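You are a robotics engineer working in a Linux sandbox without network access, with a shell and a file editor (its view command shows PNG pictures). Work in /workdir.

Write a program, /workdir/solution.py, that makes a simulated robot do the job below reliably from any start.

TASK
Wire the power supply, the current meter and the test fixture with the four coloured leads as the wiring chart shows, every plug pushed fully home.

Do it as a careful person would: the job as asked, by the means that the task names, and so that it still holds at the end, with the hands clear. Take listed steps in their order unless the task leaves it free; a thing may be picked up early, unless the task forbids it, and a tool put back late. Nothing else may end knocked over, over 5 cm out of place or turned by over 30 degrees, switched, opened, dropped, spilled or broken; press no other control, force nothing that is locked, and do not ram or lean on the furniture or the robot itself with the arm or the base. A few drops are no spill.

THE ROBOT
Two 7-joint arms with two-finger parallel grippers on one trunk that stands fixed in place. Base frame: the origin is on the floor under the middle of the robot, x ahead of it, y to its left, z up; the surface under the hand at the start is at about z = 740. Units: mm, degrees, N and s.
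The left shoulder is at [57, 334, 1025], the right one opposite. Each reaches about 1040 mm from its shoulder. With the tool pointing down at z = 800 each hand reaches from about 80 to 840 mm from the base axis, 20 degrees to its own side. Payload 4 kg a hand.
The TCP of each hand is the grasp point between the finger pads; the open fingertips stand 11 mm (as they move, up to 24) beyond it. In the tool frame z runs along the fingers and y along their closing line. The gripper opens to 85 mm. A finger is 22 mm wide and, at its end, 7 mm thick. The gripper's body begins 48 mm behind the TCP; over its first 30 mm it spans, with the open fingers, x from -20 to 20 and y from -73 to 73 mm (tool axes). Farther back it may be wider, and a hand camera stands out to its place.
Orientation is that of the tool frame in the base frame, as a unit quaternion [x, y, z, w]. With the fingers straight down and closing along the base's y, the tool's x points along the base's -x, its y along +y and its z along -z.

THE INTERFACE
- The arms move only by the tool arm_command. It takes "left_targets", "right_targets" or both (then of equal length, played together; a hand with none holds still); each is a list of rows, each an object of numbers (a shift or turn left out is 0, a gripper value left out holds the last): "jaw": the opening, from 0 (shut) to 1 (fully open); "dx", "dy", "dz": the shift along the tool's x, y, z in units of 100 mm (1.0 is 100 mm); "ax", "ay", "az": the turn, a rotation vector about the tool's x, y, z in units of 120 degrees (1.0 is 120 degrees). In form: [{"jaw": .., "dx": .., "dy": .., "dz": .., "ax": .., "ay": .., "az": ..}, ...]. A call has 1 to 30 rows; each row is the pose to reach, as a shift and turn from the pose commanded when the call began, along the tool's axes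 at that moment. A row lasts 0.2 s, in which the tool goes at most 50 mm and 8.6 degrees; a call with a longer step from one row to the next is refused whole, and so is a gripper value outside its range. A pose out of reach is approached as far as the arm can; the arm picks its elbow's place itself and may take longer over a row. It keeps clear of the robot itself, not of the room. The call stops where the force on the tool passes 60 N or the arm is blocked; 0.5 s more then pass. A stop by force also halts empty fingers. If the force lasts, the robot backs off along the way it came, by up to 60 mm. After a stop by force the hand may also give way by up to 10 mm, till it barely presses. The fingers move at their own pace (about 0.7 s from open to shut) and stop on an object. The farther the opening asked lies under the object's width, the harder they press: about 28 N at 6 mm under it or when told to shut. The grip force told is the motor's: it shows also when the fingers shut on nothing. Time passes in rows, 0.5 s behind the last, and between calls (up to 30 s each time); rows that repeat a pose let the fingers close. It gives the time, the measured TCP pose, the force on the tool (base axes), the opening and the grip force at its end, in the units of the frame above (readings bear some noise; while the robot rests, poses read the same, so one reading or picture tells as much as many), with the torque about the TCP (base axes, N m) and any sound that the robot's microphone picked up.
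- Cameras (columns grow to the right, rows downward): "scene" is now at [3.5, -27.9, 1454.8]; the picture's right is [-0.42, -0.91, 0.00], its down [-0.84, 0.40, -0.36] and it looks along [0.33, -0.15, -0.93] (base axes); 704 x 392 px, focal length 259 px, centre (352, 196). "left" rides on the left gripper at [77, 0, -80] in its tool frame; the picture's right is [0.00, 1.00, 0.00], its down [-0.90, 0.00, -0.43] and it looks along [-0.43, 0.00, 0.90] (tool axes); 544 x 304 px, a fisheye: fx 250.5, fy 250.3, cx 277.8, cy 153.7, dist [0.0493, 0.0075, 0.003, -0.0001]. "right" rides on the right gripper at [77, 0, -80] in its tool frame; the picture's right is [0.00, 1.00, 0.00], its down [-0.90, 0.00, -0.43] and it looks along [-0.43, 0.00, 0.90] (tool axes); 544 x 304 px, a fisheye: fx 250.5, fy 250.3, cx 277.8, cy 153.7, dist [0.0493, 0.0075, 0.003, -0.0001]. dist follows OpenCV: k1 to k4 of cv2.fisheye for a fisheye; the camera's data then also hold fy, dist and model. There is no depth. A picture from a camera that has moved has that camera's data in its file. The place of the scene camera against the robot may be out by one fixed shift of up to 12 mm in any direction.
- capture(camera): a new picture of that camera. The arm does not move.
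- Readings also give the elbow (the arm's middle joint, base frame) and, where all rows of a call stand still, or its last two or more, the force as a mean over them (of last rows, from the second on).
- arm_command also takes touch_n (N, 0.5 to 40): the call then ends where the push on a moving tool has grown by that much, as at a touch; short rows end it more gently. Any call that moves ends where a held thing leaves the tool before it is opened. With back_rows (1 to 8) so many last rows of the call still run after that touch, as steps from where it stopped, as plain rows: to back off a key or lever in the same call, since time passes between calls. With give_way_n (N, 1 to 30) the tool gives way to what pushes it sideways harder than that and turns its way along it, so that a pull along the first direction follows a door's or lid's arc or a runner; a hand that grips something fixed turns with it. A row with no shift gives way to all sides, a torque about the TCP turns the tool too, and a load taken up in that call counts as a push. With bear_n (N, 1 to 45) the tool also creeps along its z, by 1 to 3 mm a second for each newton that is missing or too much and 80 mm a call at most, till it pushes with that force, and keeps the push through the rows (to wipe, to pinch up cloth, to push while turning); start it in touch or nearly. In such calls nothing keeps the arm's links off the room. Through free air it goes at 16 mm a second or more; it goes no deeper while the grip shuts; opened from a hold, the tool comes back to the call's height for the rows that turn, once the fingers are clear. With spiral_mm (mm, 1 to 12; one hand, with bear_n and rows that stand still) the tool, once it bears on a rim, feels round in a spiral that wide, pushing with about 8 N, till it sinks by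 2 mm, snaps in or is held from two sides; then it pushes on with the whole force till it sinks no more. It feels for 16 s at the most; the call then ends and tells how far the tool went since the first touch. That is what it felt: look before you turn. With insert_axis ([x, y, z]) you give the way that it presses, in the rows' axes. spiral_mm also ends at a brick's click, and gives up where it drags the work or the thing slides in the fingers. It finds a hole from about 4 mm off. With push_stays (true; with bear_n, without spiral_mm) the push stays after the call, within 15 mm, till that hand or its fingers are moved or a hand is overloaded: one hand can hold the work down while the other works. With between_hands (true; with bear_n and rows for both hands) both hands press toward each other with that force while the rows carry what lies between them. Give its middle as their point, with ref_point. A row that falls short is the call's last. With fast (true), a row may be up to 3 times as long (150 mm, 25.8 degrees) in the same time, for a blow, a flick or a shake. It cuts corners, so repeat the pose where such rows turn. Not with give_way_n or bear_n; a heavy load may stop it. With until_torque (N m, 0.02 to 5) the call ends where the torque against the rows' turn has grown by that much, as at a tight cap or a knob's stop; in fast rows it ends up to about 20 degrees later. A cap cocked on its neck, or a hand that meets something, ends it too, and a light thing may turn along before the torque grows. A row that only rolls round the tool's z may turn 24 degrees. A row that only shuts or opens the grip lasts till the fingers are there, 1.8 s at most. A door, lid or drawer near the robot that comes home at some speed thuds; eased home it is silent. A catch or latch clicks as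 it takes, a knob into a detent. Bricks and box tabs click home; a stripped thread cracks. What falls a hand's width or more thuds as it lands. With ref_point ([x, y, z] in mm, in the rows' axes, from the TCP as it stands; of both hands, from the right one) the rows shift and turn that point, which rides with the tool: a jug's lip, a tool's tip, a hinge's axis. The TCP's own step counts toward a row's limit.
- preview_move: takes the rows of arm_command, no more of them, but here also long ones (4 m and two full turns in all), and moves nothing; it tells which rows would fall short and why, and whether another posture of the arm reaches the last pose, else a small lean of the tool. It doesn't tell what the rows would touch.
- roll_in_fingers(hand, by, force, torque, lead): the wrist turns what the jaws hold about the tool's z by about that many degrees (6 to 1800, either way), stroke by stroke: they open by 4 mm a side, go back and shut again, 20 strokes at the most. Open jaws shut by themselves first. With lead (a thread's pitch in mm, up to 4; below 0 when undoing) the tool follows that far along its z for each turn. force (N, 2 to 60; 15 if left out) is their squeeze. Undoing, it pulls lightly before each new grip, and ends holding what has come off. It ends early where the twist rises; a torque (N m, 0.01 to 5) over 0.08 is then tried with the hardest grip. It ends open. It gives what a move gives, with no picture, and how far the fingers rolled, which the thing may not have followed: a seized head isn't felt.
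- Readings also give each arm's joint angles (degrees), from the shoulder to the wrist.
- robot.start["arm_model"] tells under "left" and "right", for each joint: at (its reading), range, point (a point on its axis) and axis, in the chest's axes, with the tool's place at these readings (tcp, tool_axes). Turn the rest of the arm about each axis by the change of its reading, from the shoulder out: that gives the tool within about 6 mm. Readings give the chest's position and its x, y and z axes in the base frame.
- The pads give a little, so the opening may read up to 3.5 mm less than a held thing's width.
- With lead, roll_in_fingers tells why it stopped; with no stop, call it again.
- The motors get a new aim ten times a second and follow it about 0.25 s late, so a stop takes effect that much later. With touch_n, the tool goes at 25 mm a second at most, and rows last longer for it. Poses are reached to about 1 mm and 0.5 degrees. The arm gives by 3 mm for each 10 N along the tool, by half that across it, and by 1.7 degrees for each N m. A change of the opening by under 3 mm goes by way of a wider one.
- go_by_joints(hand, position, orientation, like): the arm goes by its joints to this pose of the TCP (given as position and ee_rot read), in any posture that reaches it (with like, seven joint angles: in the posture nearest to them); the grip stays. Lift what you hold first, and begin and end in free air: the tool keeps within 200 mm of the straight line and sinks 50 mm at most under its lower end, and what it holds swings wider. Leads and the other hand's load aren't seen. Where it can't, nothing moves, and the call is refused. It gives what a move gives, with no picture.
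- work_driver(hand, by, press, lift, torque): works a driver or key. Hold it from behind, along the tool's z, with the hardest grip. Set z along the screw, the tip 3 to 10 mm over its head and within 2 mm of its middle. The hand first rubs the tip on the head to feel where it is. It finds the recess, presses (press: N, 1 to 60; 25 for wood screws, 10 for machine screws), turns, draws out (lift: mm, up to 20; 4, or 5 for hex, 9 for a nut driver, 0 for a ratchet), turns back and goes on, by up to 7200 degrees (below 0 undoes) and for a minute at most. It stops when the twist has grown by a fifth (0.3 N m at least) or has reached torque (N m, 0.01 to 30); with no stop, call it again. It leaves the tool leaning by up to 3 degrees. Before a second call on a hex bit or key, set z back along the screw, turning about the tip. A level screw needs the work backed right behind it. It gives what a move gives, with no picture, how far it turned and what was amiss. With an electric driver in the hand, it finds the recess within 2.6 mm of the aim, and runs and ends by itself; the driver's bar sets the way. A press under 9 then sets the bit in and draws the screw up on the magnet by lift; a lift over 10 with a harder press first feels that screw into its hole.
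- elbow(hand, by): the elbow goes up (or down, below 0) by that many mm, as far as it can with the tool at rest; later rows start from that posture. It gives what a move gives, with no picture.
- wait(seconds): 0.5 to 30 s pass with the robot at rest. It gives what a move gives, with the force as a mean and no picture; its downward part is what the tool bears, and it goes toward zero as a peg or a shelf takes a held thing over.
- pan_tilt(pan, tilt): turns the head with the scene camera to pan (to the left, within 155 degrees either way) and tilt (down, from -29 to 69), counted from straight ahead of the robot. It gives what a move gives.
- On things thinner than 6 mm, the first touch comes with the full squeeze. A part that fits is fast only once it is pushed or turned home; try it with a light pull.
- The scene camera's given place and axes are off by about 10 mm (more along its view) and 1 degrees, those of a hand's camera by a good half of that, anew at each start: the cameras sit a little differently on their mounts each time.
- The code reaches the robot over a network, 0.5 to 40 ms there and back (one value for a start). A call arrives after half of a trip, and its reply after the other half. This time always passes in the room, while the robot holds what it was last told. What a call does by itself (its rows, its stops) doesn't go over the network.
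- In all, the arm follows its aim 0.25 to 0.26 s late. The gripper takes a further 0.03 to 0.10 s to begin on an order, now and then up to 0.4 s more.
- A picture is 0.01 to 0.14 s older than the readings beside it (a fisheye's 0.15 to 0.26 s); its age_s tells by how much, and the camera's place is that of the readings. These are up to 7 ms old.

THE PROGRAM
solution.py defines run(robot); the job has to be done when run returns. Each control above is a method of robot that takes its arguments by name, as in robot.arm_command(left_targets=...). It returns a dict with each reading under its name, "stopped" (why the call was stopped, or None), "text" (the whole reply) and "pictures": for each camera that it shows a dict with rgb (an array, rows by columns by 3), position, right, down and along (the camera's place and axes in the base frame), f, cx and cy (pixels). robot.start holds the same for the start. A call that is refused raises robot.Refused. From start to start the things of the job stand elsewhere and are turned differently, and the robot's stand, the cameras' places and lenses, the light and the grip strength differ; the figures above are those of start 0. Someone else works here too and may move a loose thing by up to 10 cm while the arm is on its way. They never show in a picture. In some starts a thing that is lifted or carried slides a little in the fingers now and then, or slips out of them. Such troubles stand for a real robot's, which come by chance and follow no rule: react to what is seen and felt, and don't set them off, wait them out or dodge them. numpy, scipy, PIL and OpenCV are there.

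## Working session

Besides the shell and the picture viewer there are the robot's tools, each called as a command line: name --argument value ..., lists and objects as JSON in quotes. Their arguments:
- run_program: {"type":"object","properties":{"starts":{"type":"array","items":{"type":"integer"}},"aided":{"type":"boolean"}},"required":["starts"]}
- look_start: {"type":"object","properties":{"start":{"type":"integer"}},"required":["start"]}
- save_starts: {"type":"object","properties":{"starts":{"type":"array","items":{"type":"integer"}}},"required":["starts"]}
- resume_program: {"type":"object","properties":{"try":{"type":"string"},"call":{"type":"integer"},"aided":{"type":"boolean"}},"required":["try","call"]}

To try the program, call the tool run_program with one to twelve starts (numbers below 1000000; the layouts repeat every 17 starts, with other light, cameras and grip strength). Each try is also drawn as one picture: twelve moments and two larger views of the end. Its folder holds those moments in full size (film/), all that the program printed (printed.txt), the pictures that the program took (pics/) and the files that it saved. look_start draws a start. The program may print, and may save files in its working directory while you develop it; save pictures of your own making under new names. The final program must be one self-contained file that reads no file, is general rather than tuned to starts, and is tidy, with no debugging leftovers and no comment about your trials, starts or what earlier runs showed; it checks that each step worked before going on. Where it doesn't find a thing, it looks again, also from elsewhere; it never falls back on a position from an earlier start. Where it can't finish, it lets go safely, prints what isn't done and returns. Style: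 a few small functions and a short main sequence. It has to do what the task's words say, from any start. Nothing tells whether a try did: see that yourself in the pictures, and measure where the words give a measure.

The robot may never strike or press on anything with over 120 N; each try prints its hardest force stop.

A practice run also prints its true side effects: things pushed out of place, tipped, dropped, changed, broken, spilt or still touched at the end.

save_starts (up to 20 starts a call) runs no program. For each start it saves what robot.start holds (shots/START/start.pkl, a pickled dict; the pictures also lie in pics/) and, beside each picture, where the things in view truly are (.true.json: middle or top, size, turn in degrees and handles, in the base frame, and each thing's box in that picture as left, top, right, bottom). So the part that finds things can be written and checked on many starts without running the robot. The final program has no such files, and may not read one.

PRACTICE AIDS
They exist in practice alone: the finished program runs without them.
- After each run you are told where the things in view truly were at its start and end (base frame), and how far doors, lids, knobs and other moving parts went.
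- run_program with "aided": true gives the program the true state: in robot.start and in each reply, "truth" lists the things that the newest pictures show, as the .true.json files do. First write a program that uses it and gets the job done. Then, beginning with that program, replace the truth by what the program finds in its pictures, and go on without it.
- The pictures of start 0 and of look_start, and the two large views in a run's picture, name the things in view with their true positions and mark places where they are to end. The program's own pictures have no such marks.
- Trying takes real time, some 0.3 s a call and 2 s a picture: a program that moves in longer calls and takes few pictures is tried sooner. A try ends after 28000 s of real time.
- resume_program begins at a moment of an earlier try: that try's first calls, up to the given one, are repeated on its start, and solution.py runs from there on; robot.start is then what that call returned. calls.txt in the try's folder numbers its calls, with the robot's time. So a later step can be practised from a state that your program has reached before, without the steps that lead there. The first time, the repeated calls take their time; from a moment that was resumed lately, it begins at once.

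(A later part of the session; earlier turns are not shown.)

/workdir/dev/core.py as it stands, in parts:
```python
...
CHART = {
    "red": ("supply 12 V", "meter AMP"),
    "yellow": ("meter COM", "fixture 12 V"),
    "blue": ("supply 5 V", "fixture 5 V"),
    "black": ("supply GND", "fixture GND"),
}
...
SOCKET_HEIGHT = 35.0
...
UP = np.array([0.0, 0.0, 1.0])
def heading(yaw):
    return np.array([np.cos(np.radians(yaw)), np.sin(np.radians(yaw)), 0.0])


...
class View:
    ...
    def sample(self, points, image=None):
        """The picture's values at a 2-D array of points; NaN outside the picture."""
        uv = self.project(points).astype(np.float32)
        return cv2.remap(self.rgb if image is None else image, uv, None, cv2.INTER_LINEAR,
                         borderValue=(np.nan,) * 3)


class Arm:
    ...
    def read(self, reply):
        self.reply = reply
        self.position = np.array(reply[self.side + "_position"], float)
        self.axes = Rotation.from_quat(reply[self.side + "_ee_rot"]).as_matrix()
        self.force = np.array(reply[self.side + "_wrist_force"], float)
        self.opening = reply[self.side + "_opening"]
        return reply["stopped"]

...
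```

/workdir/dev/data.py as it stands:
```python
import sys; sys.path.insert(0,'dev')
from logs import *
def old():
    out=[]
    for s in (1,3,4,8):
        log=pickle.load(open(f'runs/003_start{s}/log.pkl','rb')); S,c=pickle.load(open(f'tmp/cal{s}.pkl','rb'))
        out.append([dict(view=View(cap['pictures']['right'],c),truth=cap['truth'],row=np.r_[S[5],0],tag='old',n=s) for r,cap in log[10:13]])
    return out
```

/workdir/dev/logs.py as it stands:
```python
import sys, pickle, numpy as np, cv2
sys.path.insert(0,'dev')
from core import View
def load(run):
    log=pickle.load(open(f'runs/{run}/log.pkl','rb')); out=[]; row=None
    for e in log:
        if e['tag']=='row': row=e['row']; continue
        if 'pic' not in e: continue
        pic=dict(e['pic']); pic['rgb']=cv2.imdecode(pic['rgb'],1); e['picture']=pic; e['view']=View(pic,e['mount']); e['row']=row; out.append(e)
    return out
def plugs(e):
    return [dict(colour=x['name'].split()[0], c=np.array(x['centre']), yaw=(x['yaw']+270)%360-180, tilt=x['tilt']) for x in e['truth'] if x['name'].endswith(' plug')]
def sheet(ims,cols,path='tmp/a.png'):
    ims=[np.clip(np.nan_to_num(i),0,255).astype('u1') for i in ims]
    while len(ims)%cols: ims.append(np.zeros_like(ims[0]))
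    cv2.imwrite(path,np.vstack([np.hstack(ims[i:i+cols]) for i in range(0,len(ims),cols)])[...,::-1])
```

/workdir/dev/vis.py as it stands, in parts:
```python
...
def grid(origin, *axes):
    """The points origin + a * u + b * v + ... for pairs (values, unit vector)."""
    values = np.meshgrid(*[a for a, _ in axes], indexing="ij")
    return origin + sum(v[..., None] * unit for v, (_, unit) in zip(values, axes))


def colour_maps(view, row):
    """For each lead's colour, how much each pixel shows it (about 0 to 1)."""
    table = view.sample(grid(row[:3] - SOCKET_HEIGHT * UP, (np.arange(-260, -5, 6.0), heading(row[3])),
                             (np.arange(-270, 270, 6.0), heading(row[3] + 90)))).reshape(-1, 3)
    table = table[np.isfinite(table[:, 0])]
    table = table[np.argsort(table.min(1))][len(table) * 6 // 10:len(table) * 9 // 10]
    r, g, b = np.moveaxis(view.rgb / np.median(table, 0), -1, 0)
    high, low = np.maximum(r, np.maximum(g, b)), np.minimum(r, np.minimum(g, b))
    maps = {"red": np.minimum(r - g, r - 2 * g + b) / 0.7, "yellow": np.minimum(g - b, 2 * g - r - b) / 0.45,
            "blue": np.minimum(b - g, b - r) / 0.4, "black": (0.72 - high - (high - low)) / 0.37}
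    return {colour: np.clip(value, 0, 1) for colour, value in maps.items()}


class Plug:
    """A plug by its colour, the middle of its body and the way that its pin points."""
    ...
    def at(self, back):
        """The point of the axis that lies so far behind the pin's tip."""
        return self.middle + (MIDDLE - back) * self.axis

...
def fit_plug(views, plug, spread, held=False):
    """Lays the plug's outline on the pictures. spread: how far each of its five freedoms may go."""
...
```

View /workdir/tmp/a.png

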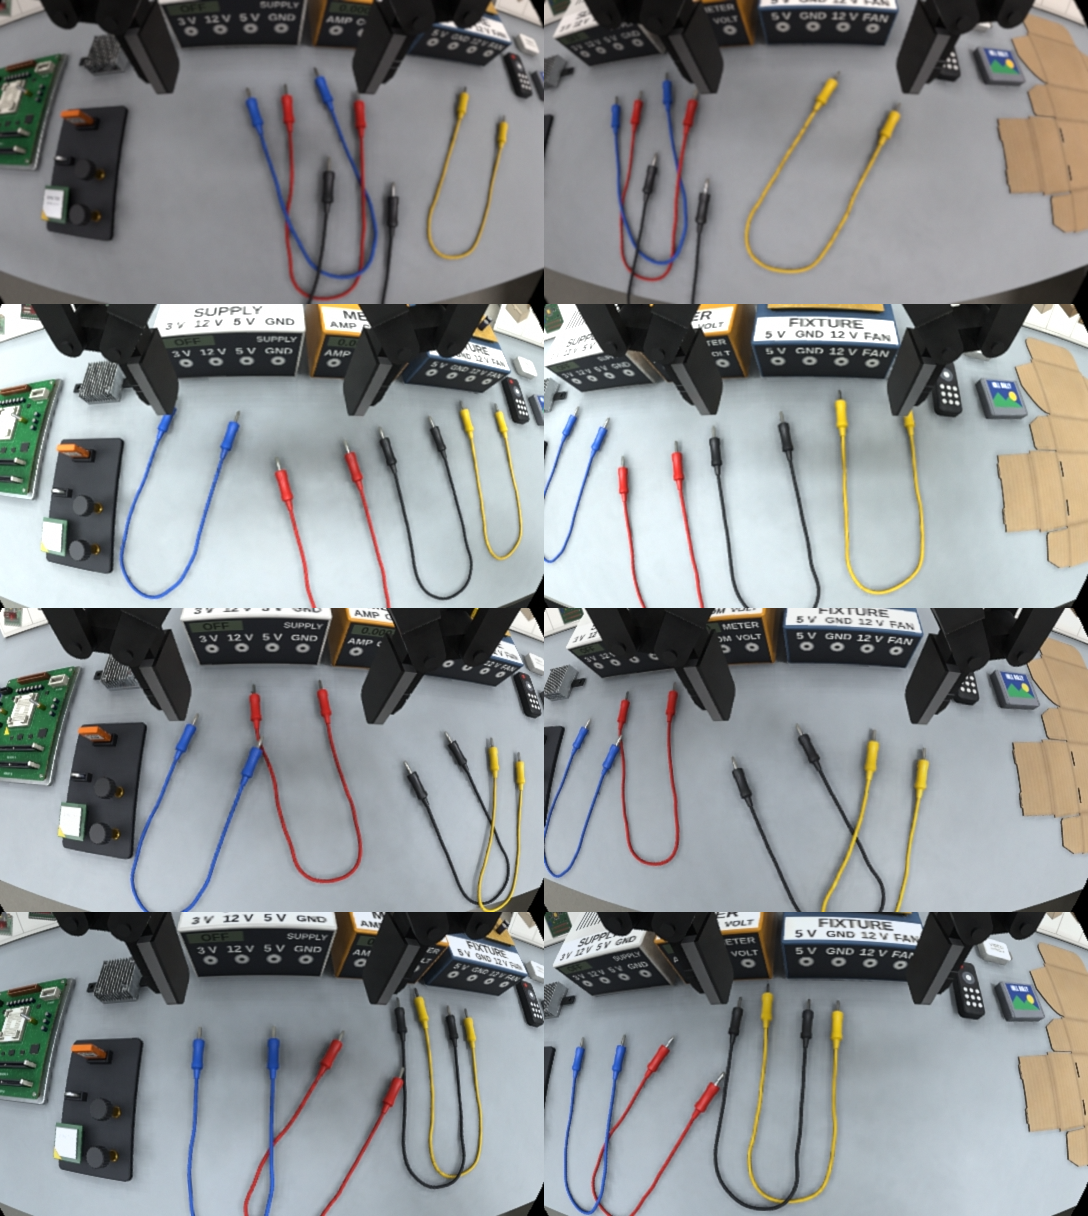

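View /workdir/tmp/b.png

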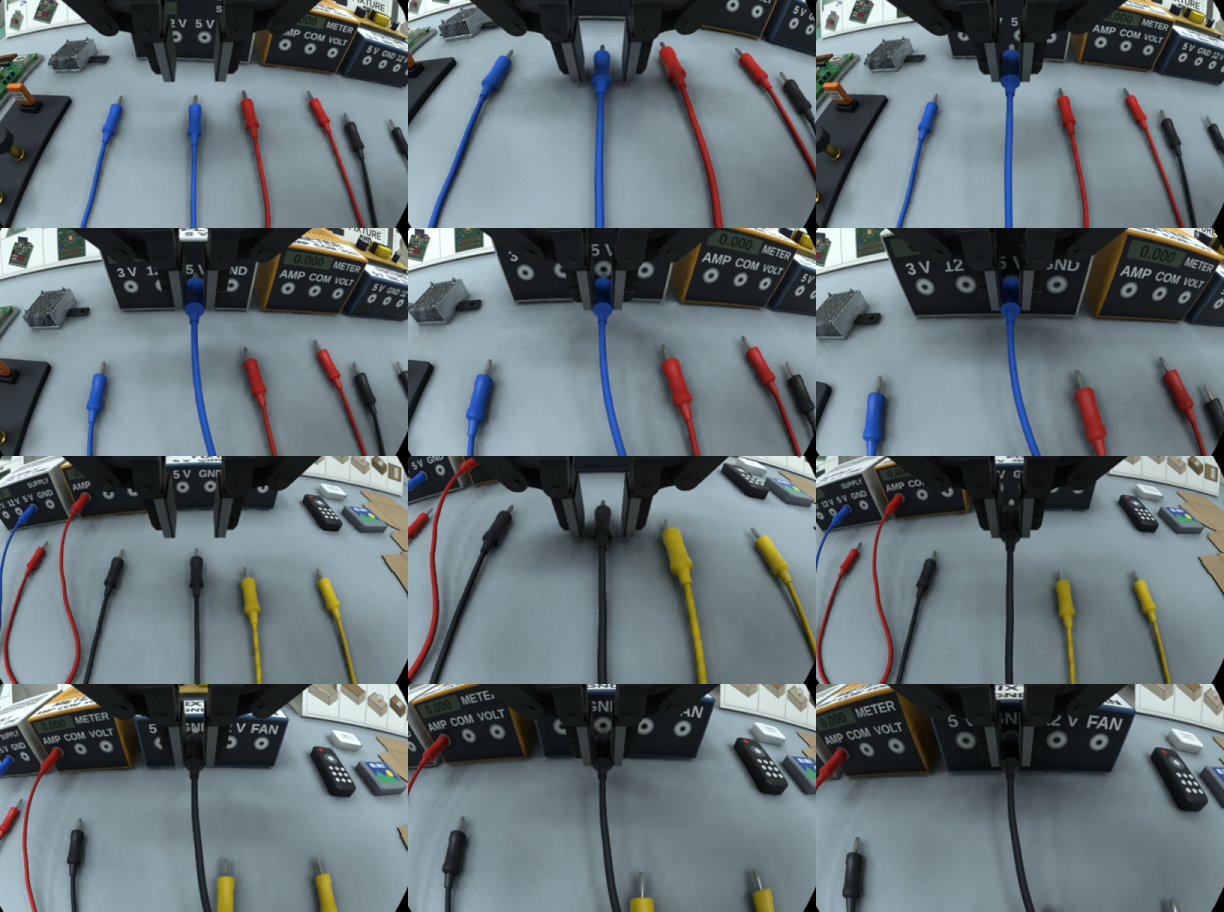

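```bash
cd /workdir; grep -v '^survey' runs/005_start15/out.txt | cut -c1-150 | head -75; python3 - <<'E'
import sys; sys.path.insert(0,'dev')
from logs import *
L=load('005_start15')
print(L[2]['truth'][:3]); print([x['name'] for x in L[0]['truth']]); print({k:v for k,v in L[2]['picture'].items() if k!='rgb'})
E
```

```text
take blue supply 5 V right [16.6 47.7]
 shut [ 0.8 -0.4  0.5] 12.5 [0.  0.3 0.1]
   lift 63 [-8.8  0.5 24.4] 4.0 90 12.5 [-0.2  0.3  0.1] [ 36  53 -46  85  59  59  83]
   carried 66 [-8.4 -0.6 24. ] 0.0 90 11.7 [-0.5 -0.4  0.1] [ 34  56 -46  78  59  63  86]
   front 70 [-8.2 -0.  24.4] 0.0 90 11.7 [-0.1  0.3 -0.5] [ 34  59 -44  76  60  61  87]
   first 4.7 [-1.2  0.4  0. ]
   # 72 arm_command ['heard: snap']
   second 15.8 [-7.  -0.6  3.7]
   home 74 [-8.8 -0.1 24.1] 0.0 90 11.7 [-7.  -1.4  3.3] [ 33  60 -44  72  59  62  91]
   after [-7.3  0.6  0.9]
take red meter AMP right [36.2 38.1]
 shut [-0.4  0.3  0.7] 12.3 [-0.1  0.5  0.1]
   lift 107 [-10.   -0.   24.7] 6.0 90 12.3 [-0.1  0.   0. ] [ 16  49 -54 105  68  54  81]
   carried 110 [-10.5   0.3  24.3] 0.0 90 11.9 [ 0.9 -0.4  0.5] [ 20  51 -52  96  65  58  80]
   front 116 [-9.8 -0.4 24.4] 0.0 90 11.9 [-0.4 -0.1 -0.1] [ 20  54 -50  95  68  56  79]
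   first 2.8 [-5.2 -0.2  1.5]
   # 118 arm_command ['the right tool went since the first touch: [6.8, 0.3, 0.6]', 'heard: snap', 'stopped in row 2 (right hand): it sank and bears a
   spiral 16.6 [-1.2  0.3 -0.8]
   home 120 [-9.7 -0.4 24.6] 0.0 89 11.9 [-1.1 -0.6 -0.3] [ 19  57 -51  89  64  58  87]
   after [-7.6  0.6  0.9]
take black fixture GND right [45.8 20.3]
 shut [-0.  -0.2  0.1] 11.8 [-0.3  0.6 -0.2]
   lift 149 [-9.6  0.5 24.6] -3.0 90 11.8 [ 0.5 -0.1  0.3] [  4  43 -59 122  74  51  65]
   carried 152 [-8.8 -0.4 24.3] 0.0 90 11.8 [-0.1 -0.7 -0.3] [ -4  45 -59 118  73  50  80]
   front 159 [-9.8  0.1 23.8] 0.0 90 11.8 [ 0.7 -0.1  0.9] [ -3  49 -56 116  78  49  79]
   first 5.2 [-3.8 -0.6  3.1]
   # 161 arm_command ['heard: snap']
   second 15.3 [-12.1  -0.3   4.8]
   home 163 [-9.9  0.1 24.4] 0.0 90 11.8 [-12.4  -0.7   5.2] [ -4  51 -56 112  76  49  84]
   after [-7.1  0.6  0.9]
take yellow fixture 12 V left [47.8 11.4]
 shut [-0.3  0.2 -0.3] 12.6 [-0.3 -0.5 -0.1]
   lift 196 [-9.9 -0.3 24. ] -3.0 91 12.6 [ 1.4  0.1 -0.3] [ 37  52 -48  90  61  60  75]
   carried 199 [-10.5   0.2  24.2] 1.0 91 12.0 [-0.5 -0.1 -0.4] [ 35  57 -47  76  59  64  85]
   front 206 [-10.    0.2  23.3] 0.0 91 12.0 [-0.3  0.7  1. ] [ 35  60 -45  74  61  62  86]
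   first 4.1 [-1.9  0.9  0.6]
   # 208 arm_command ['heard: snap']
   second 16.2 [-9.9  5.   1.9]
   home 210 [-10.7   0.   23.6] 0.0 91 12.0 [-7.8  5.6  2. ] [ 33  62 -46  70  61  64  90]
   after [-7.3  0.6  0.9]
take black supply GND left [32.6  9.7]
 shut [-0.2  0.2 -0.3] 12.5 [-1.1 -0.1 -0.5]
   lift 243 [-8.8 -0.1 23.3] 74.0 90 12.5 [0.1 0.9 0.1] [ 22  54 -46  84  49  73  23]
   carried 246 [-8.4  0.5 23.6] 1.0 89 12.5 [0.4 0.1 0.2] [ -3  47 -61 117  74  52  77]
   front 253 [-8.4 -0.4 23.6] 0.0 89 12.5 [0.3 0.7 0.6] [ -2  51 -58 115  78  52  77]
   # 254 arm_command ["stopped in row 12 (left hand): the force on the tool changed by as much as was asked; the commanded pose now lies on the row's 
   first 0.4 [-0.8 -0.4 -0.3]
   # 255 arm_command ['the left tool went since the first touch: [15.7, 2.3, 2.6]', 'heard: snap', 'stopped in row 2 (left hand): it sank and bears ag
   spiral 15.9 [-1.9  0.1 -1.3]
   home 257 [-8.7 -0.2 23.4] 1.0 87 12.5 [-0.9 -1.  -0.7] [ -4  52 -58 110  75  53  85]
   after [-7.4  0.6  0.9]
take red supply 12 V left [23.4 46.5]
 shut [-0.1 -3.1  2.6] 12.8 [-0.5 -2.9 10. ]
   lift 290 [-8.7  1.4 28.2] 3.0 85 12.8 [ 1.3  0.8 -2.9] [  1  44 -56 119  73  49  74]
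   carried 293 [-7.1 -0.  31.3] -1.0 76 12.3 [-1.4 -0.1 -0.6] [-13  42 -59 123  73  46  84]
   front 296 [-6.9 -0.1 30.7] -2.0 76 12.3 [-0.5  0.  -0.7] [-12  45 -55 121  78  44  83]
   # 297 arm_command ["stopped in row 12 (left hand): the force on the tool changed by as much as was asked; the commanded pose now lies on the row's 
   first 1.5 [-0.9  0.1  0.6]
   # 298 arm_command ['the left tool went since the first touch: [22.8, 1.9, 0.9]', 'stopped in row 2 (left hand): it sank and bears again, or is held
   spiral 21.2 [-0.4 -0.1 -0.8]
   home 300 [ 5.1 -0.3 38.7] 0.0 26 12.0 [-0.8  0.3 -0.7] [-15  50 -58 110  65  50 102]
   after [-29.2  -1.4 -29.1]
take red supply 12 V left [23.4 46.5]
 shut [ 0.1 -0.4  0.3] 12.3 [-0.1  0.8  0.5]
   lift 328 [-9.  -0.4 23.7] 7.0 90 12.3 [ 0.  -0.2 -0.6] [-11  44 -57 119  73  48  79]
   carried 331 [-9.5 -0.6 23.7] 0.0 89 12.3 [-0.4  0.4 -0.3] [-14  43 -59 123  74  46  83]
   front 334 [-10.    0.2  24. ] 0.0 90 12.3 [-0.5  0.1  0.1] [-11  47 -55 122  81  44  81]
   first 5.2 [-1.7  0.7  2.8]
   second 15.3 [-9.4  1.4  4.7]
   home 338 [-9.5 -0.1 23.5] -1.0 92 12.3 [-10.2   0.6   4.5] [-12  48 -55 118  78  45  86]
   after [-8.2  0.6  0.9]
take yellow meter COM left [43.7  8.9]
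 shut [ 1.  -0.3  0. ] 12.0 [0.  0.  0.5]
   lift 368 [-9.2 -0.3 23.4] -32.0 90 12.0 [-0.4  0.9 -0.7] [ 44  58 -43  71  55  58 114]
   carried 371 [-8.6  0.  23.3] 0.0 90 12.4 [-0.6 -0.1 -0.4] [ 22  41 -36 105  54  42  88]
[{'name': 'blue lead', 'centre': [289.0, 174.0, 742.0], 'corners': [[220.0, 192.0, 742.0], [220.0, 149.0, 742.0], [384.0, 143.0, 746.0], [377.0, 221.0, 746.0]], 'top_z': 746.0}, {'name': 'blue plug', 'centre': [409.0, 223.0, 746.0], 'size': [12.0, 12.0, 47.0], 'yaw': -85.0, 'tilt': 90, 'foot_top_z': [740.0, 752.0]}, {'name': 'blue plug', 'centre': [415.0, 145.0, 746.0], 'size': [12.0, 12.0, 47.0], 'yaw': -85.0, 'tilt': 90, 'foot_top_z': [740.0, 752.0]}]
['blue lead', 'blue plug', 'blue plug', 'red lead', 'red plug', 'red plug', 'black lead', 'black plug', 'black plug', 'yellow lead', 'yellow plug', 'yellow plug', 'mainboard', 'remote', 'flash module', 'clock cell']
{'position': array([307.2, 134.6, 878.9]), 'right': array([-9.070e-02,  9.959e-01, -7.000e-04]), 'down': array([0.7585, 0.0695, 0.648 ]), 'along': array([ 0.6453,  0.0583, -0.7617]), 'f': 250.5, 'cx': 277.8, 'cy': 153.7, 'fy': 250.3, 'dist': array([ 0.0493,  0.0075,  0.003 , -0.0001]), 'model': 'fisheye', 'age_s': 0.181}
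```

```bash
cd /workdir; grep -v '^survey' runs/005_start15/out.txt | cut -c1-110 | tail -18; sed -i 's|(0.72 - high - (high - low)) / 0.37|(0.60 - high - (high - low)) / 0.27|' dev/vis.py; cat > dev/t4.py <<'E'
import sys,time; sys.path.insert(0,'dev')
from data import *
from vis import *
np.set_printoptions(precision=1,suppress=True,linewidth=200)
L=load('005_start15')
for e in L:
    if e['tag'] not in ('hover','down','lift','carried','front'): continue
    v=e['view']; v.maps=colour_maps(v,e['row'])
    R=e['R']; yaw=np.degrees(np.arctan2(-R[1,0],-R[0,0]))
    c=e['p']+R@[-9.5,0,24]-(55*UP if e['tag']=='hover' else 0)
    q=min([p for p in plugs(e) if p['colour']==e['colour']],key=lambda p:np.linalg.norm(p['c']-c))
    g=Plug(e['colour'],c-7.5*heading(yaw),yaw)
    held=e['tag'] not in('hover','down')
    t=time.time()
    f=fit_plug([v],g,(5,2,5,3,10) if held else (8,8,.01,10,.01),held)
    d=f.at(23.5)-q['c']; d=np.array([d@heading(yaw),d@heading(yaw+90),d[2]])
    print(e['colour'][:3],e['tag'][:5].ljust(5),'%.2f'%f.score,d,'%.0f'%(f.yaw-q['yaw']),'%.0f/%.0f'%(f.pitch,90-q['tilt']),'%.2fs'%(time.time()-t), end=' | ' if e['tag']!='front' else '\n')
E
python3 dev/t4.py
```

```text
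   carried 371 [-8.6  0.  23.3] 0.0 90 12.4 [-0.6 -0.1 -0.4] [ 22  41 -36 105  54  42  88]
   front 374 [-8.3 -0.2 24.2] 0.0 91 12.4 [ 0.4 -0.6  0. ] [ 23  44 -33 103  58  40  86]
   # 375 arm_command ["stopped in row 12 (left hand): the force on the tool changed by as much as was asked; t
   first 1.4 [-1.7  0.3  1.2]
   # 376 arm_command ['the left tool went since the first touch: [14.7, 0.2, 1.6]', 'heard: snap', 'stopped in
   spiral 15.9 [ 0.3 -0.3 -0.4]
   home 378 [-8.3  0.2 23.9] 0.0 89 12.0 [-0.6 -0.1  0.1] [ 20  47 -35  98  54  44  94]
   after [-7.7  0.6  0.9]
take blue fixture 5 V right [11.1 35.4]
 shut [ 0.4 -0.4  0. ] 12.5 [-0.6  0.3  0.1]
   lift 409 [-9.4  0.2 24.2] 16.0 90 12.5 [ 0.7 -0.2 -0.8] [ 44  60 -44  67  56  63 100]
   carried 412 [-8.5 -0.3 24. ] 0.0 90 12.5 [ 0.2  0.6 -0.4] [ 10  38 -40 114  61  39  87]
   front 417 [-9.  -0.1 24.2] 1.0 90 12.5 [-0.1 -0.3  0.1] [ 11  42 -37 112  65  37  86]
   first 4.3 [-2.7 -1.   3.6]
   # 419 arm_command ['heard: snap']
   second 15.6 [-9.1 -0.3  2.2]
   home 421 [-8.4 -0.2 23.9] 1.0 90 12.5 [-9.7 -0.9  3.2] [  9  44 -39 108  63  39  90]
   after [-8.   0.6  0.9]
blu hover 0.99 [-1.7 -0.6  1.3] -0 0/0 0.04s | blu down  0.93 [-1.4 -0.8  0.6] -0 0/0 0.05s | blu lift  0.85 [ 1.2 -1.1 -1. ] 0 4/0 0.09s | blu carri 0.85 [ 1.2 -0.2 -1.1] 0 4/0 0.10s | blu front 0.86 [ 1.8 -0.6 -1.2] 0 5/0 0.12s
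red hover 0.99 [-0.7 -0.8 -0. ] -0 -0/0 0.03s | red down  0.92 [-1.3 -0.5  0.8] -0 -0/0 0.04s | red lift  0.84 [ 3.7 -0.8 -3.1] 0 7/0 0.13s | red carri 0.84 [ 2.9 -1.1 -3.2] 0 7/0 0.10s | red front 0.84 [ 3.4 -0.2 -2.5] -0 7/0 0.11s
bla hover 0.97 [-1.8 -1.   0.1] 1 0/0 0.06s | bla down  0.59 [-1.  -0.9  0.2] 0 0/0 0.11s | bla lift  0.94 [-0.1  1.  -0.1] 5 2/0 0.11s | bla carri 0.95 [ 1.1  1.6 -0.3] 4 3/0 0.10s | bla front 0.93 [ 0.7  0.9 -1.2] 4 5/0 0.12s
yel hover 0.84 [-2.  -1.6  0.2] -1 0/0 0.06s | yel down  0.77 [-1.2 -1.8 -0.2] -1 0/0 0.05s | yel lift  0.69 [ 4.2 -1.5 -4.5] -2 10/-1 0.12s | yel carri 0.68 [ 3.3 -1.5 -4. ] -2 13/-1 0.13s | yel front 0.68 [ 2.6 -1.2 -3.1] -1 13/-1 0.12s
bla hover 0.89 [-2.4  0.3  0.7] 3 0/0 0.10s | bla down  0.57 [-1.3 -0.5 -0.3] 3 -0/0 0.08s | bla lift  0.96 [ 1.   1.1 -3.1] 2 2/0 0.08s | bla carri 0.98 [ 2.4 -0.2 -3.2] 2 2/1 0.08s | bla front 0.95 [1.1 1.1 1. ] 3 14/1 0.08s
red hover 0.99 [-2.1 -1.2  0.7] -0 0/0 0.03s | red down  0.91 [-2.3 -1.1  0.6] -0 0/0 0.03s | red lift  0.76 [ 1.2 -0.8 -3.2] 2 2/5 0.08s | red carri 0.80 [ 0.7 -1.2  0.1] 1 -4/14 0.08s | red front 0.80 [ 0.8 -1.2  0.1] 2 -4/14 0.08s
red hover 0.99 [-1.3 -1.3  0.1] 0 0/0 0.02s | red down  0.91 [-1.4 -1.5  0.5] 0 0/0 0.03s | red lift  0.83 [ 1.1 -0.3 -1.9] -0 8/0 0.08s | red carri 0.83 [ 0.7 -0.6 -2.3] 0 5/1 0.09s | red front 0.82 [-0.6 -1.4 -1.5] -0 6/0 0.10s
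yel hover 0.99 [-1.3 -1.1  0.3] -0 -0/0 0.03s | yel down  0.93 [-0.4 -0.8 -0.1] -0 0/0 0.05s | yel lift  0.84 [ 2.4 -0.7 -3.4] -0 6/0 0.08s | yel carri 0.83 [ 0.9 -0.9 -2.1] 0 5/0 0.08s | yel front 0.84 [ 0.2 -0.6 -0.8] 0 7/-1 0.08s
blu hover 0.99 [-1.2 -0.9  0.7] 0 0/0 0.02s | blu down  0.95 [-0.4 -0.9  0.1] 1 0/0 0.03s | blu lift  0.88 [ 1.1 -1.  -1.1] -0 4/0 0.06s | blu carri 0.84 [ 0.9 -0.5 -0.4] 0 4/0 0.07s | blu front 0.85 [ 0.8 -0.7 -0.4] -0 5/0 0.08s
```

```bash
cd /workdir; cat > dev/t5.py <<'E'
import sys,time; sys.path.insert(0,'dev')
from data import *
from vis import *
L=load('005_start15'); a=[];b=[]
E=[e for e in L if e['tag'] in ('down','lift','front')]
for e in E[0:3]+E[6:12]+E[15:18]:
    v=e['view']; v.maps=colour_maps(v,e['row'])
    cr=lambda im: cv2.resize(cv2.rotate(im,cv2.ROTATE_180)[50:150,236:296],None,fx=3,fy=3,interpolation=cv2.INTER_CUBIC)
    a.append(255*(np.clip(cr(v.rgb),0,255)/255)**.7); b.append(cr(np.repeat(v.maps[e['colour']][...,None]*255,3,2)))
sheet(a[:6]+b[:6]+a[6:]+b[6:],6)
E
python3 dev/t5.py
```

```text
(no output)
```

View /workdir/tmp/a.png

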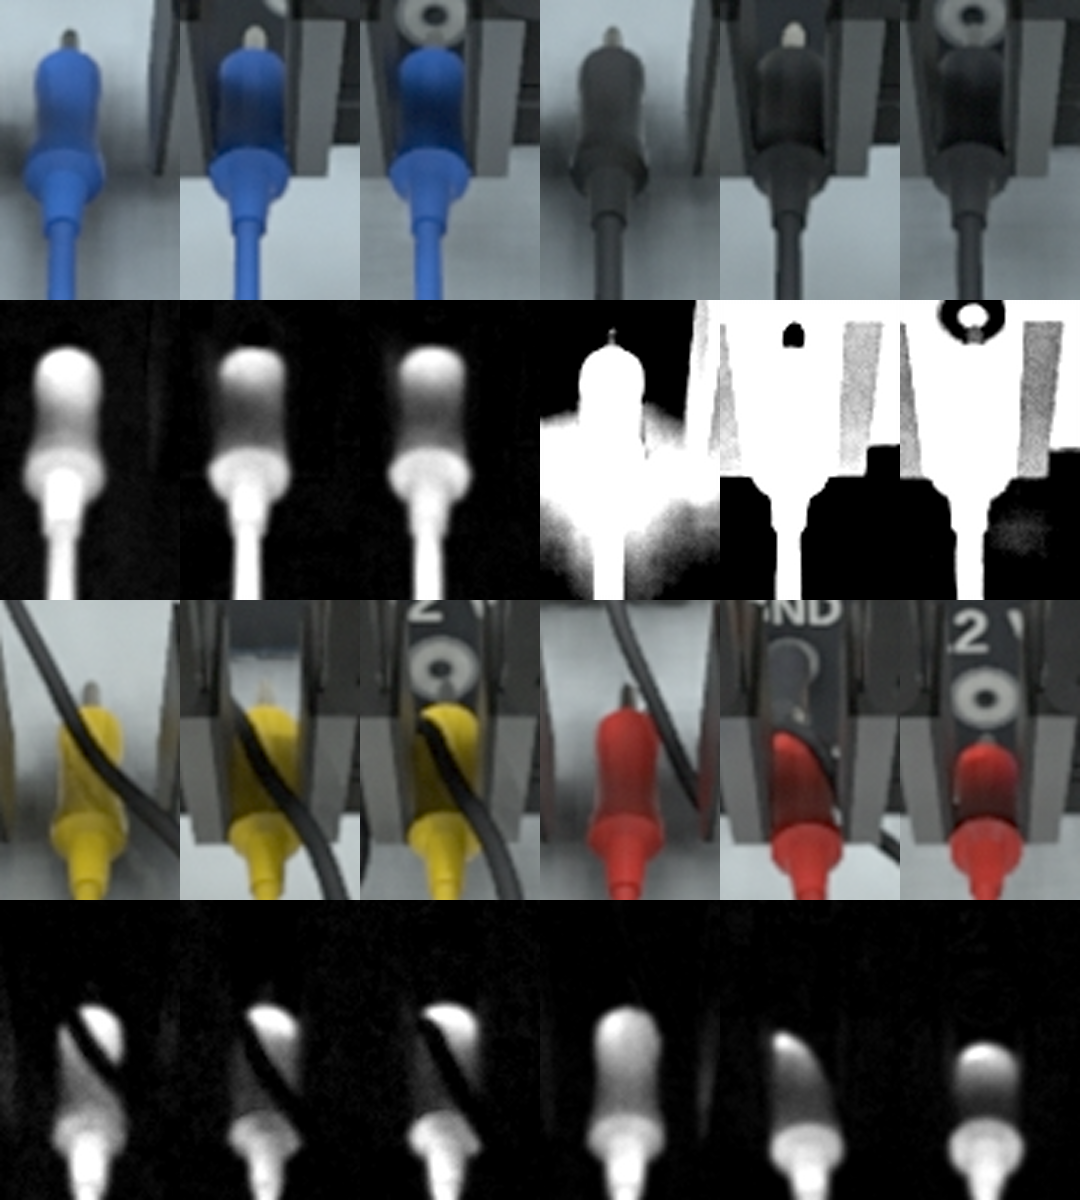

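```bash
cd /workdir; cat > dev/t6.py <<'E'
import sys,time; sys.path.insert(0,'dev')
from data import *
from vis import *
np.set_printoptions(precision=2,suppress=True,linewidth=200)
def norm(view,row):
    table = view.sample(grid(row[:3] - SOCKET_HEIGHT * UP, (np.arange(-260, -5, 6.0), heading(row[3])),(np.arange(-270, 270, 6.0), heading(row[3] + 90)))).reshape(-1, 3)
    table = table[np.isfinite(table[:, 0])]
    table = table[np.argsort(table.min(1))][len(table) * 6 // 10:len(table) * 9 // 10]
    return view.rgb/np.median(table,0), np.median(table,0)
L=load('005_start15')
S=[o[1] for o in old()]+[o[2] for o in old()]+[L[0],L[2],L[4],L[22]]
for e in S:
    v=e['view']; n,t=norm(v,e['row']); out=[]
    for c in CHART:
        vals=[v.sample(grid(p['c'],(np.arange(-18,4,2.),heading(p['yaw'])),(np.arange(-2,2.1,1),heading(p['yaw']+90))),n).reshape(-1,3) for p in plugs(e) if p['colour']==c]
        if vals: out.append(f"{c[:3]} {np.nanmedian(np.concatenate(vals),0)}")
    print(e['tag'],t.round(),*out)
E
python3 dev/t6.py
```

```text
old [150. 150. 153.] red [1.07 0.24 0.21] yel [1.31 1.05 0.21] blu [0.25 0.48 1.  ] bla [0.32 0.32 0.33]
old [202. 214. 218.] red [1.04 0.36 0.33] yel [1.26 1.1  0.35] blu [0.28 0.49 0.96] bla [0.35 0.34 0.35]
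old [176. 185. 192.] red [1.03 0.23 0.2 ] yel [1.28 1.05 0.29] blu [0.3  0.5  0.96] bla [0.4  0.39 0.4 ]
old [177. 188. 196.] red [0.89 0.23 0.2 ] yel [1.06 0.85 0.16] blu [0.22 0.42 0.82] bla [0.2 0.2 0.2]
old [152. 152. 155.] red [0.99 0.25 0.22] yel [1.46 1.18 0.23] blu [0.23 0.43 0.86] bla [0.43 0.42 0.43]
old [227. 241. 246.] red [1.07 0.3  0.27] yel [1.02 0.83 0.22] blu [0.39 0.58 0.98] bla [0.25 0.25 0.25]
old [166. 174. 181.] red [0.95 0.23 0.2 ] yel [1.37 1.13 0.28] blu [0.4  0.6  1.09] bla [0.32 0.31 0.32]
old [171. 182. 190.] red [1.15 0.36 0.33] yel [1.17 0.94 0.17] blu [0.33 0.54 1.05] bla [0.23 0.22 0.23]
survey [165. 185. 195.] red [1.15 0.35 0.32] yel [1.23 0.99 0.29] blu [0.37 0.58 1.06] bla [0.35 0.35 0.36]
hover [147. 166. 175.] red [1.02 0.23 0.19] yel [nan nan nan] blu [0.24 0.48 0.99] bla [0.23 0.22 0.23]
lift [148. 167. 175.] red [1.03 0.22 0.19] yel [nan nan nan] blu [0.2  0.39 0.81] bla [0.23 0.22 0.23]
lift [130. 146. 154.] red [0.96 0.2  0.17] yel [1.1  0.87 0.15] blu [0.17 0.4  0.88] bla [0.16 0.16 0.17]/workdir/dev/t6.py:16: RuntimeWarning: All-NaN slice encountered
  if vals: out.append(f"{c[:3]} {np.nanmedian(np.concatenate(vals),0)}")
```

```bash
cd /workdir; python3 - <<'E'
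s=open('dev/vis.py').read()
a=s.index('    maps = {"red"'); b=s.index('    return {colour: np.clip')
s=s[:a]+'''    light = np.maximum(high, 0.5)
    maps = {"red": np.minimum(r - g, r - 2 * g + b) / light / 0.68, "yellow": np.minimum(g - b, 2 * g - r - b) / light / 0.42,
            "blue": np.minimum(b - g, b - r) / light / 0.46, "black": (0.60 - high - (high - low)) / 0.27}
'''+s[b:]
open('dev/vis.py','w').write(s)
E
python3 dev/t4.py | cut -c1-260
```

```text
blu hover 0.99 [-2.  -0.6  1.3] -0 0/0 0.05s | blu down  0.97 [-1.8 -0.8  0.6] -0 0/0 0.06s | blu lift  0.91 [-4.2 -1.2  3. ] 1 0/0 0.04s | blu carri 0.92 [-4.3 -0.2  3. ] 1 0/0 0.04s | blu front 0.93 [-4.1 -0.6  3.2] 1 1/0 0.04s
red hover 0.99 [-1.  -0.9 -0. ] -0 0/0 0.03s | red down  0.98 [-1.7 -0.5  0.8] -0 0/0 0.03s | red lift  0.92 [-3.2 -0.9  1.9] 1 1/0 0.05s | red carri 0.92 [-3.9 -1.2  1.8] 1 2/0 0.05s | red front 0.92 [-3.9 -0.4  2.8] 0 1/0 0.08s
bla hover 0.97 [-1.8 -1.   0.1] 1 0/0 0.06s | bla down  0.59 [-1.  -0.9  0.2] 0 0/0 0.07s | bla lift  0.94 [-0.1  1.  -0.1] 5 2/0 0.08s | bla carri 0.95 [ 1.1  1.6 -0.3] 4 3/0 0.10s | bla front 0.93 [ 0.7  0.9 -1.2] 4 5/0 0.10s
yel hover 0.88 [-2.3 -1.6  0.2] -1 0/0 0.06s | yel down  0.84 [-1.8 -1.7 -0.2] -1 0/0 0.05s | yel lift  0.76 [ 0.2 -1.6 -1.2] -2 4/-1 0.08s | yel carri 0.73 [ 0.1 -1.8 -1.4] -2 7/-1 0.08s | yel front 0.75 [-1.4 -1.4  0.4] -1 8/-1 0.08s
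bla hover 0.89 [-2.4  0.3  0.7] 3 0/0 0.08s | bla down  0.57 [-1.3 -0.5 -0.3] 3 -0/0 0.08s | bla lift  0.96 [ 1.   1.1 -3.1] 2 2/0 0.07s | bla carri 0.98 [ 2.4 -0.2 -3.2] 2 2/1 0.10s | bla front 0.95 [1.1 1.1 1. ] 3 14/1 0.08s
red hover 0.98 [-2.3 -1.1  0.7] -0 0/0 0.04s | red down  0.97 [-2.4 -1.1  0.6] -0 0/0 0.05s | red lift  0.84 [-2.  -0.8  0.6] 2 -0/5 0.08s | red carri 0.81 [-4.9 -1.1  6.1] 2 -6/14 0.08s | red front 0.80 [-4.6 -1.1  7. ] 3 -3/14 0.10s
red hover 0.97 [-1.2 -1.4  0.1] 0 0/0 0.03s | red down  0.97 [-1.5 -1.5  0.5] 0 0/0 0.05s | red lift  0.91 [-6.  -0.4  4. ] -0 1/0 0.08s | red carri 0.91 [-5.6 -0.5  3.1] 1 -2/1 0.07s | red front 0.90 [-7.8 -1.4  4.9] 0 -1/0 0.04s
yel hover 0.99 [-1.6 -1.   0.3] -0 0/0 0.02s | yel down  0.97 [-1.1 -0.8 -0.1] -0 0/0 0.04s | yel lift  0.93 [-2.1 -0.6  0.5] 0 1/0 0.06s | yel carri 0.93 [-4.6 -1.   2.7] 0 -1/0 0.05s | yel front 0.94 [-5.1 -0.8  3.9] 0 1/-1 0.05s
blu hover 0.99 [-1.6 -1.   0.7] 0 0/0 0.03s | blu down  0.98 [-1.  -0.9  0.1] 1 0/0 0.03s | blu lift  0.95 [-3.2 -1.1  1.6] 0 -0/0 0.05s | blu carri 0.90 [-4.3 -0.5  3.4] 1 0/0 0.08s | blu front 0.92 [-5.  -0.8  3.8] 0 0/0 0.07s
```

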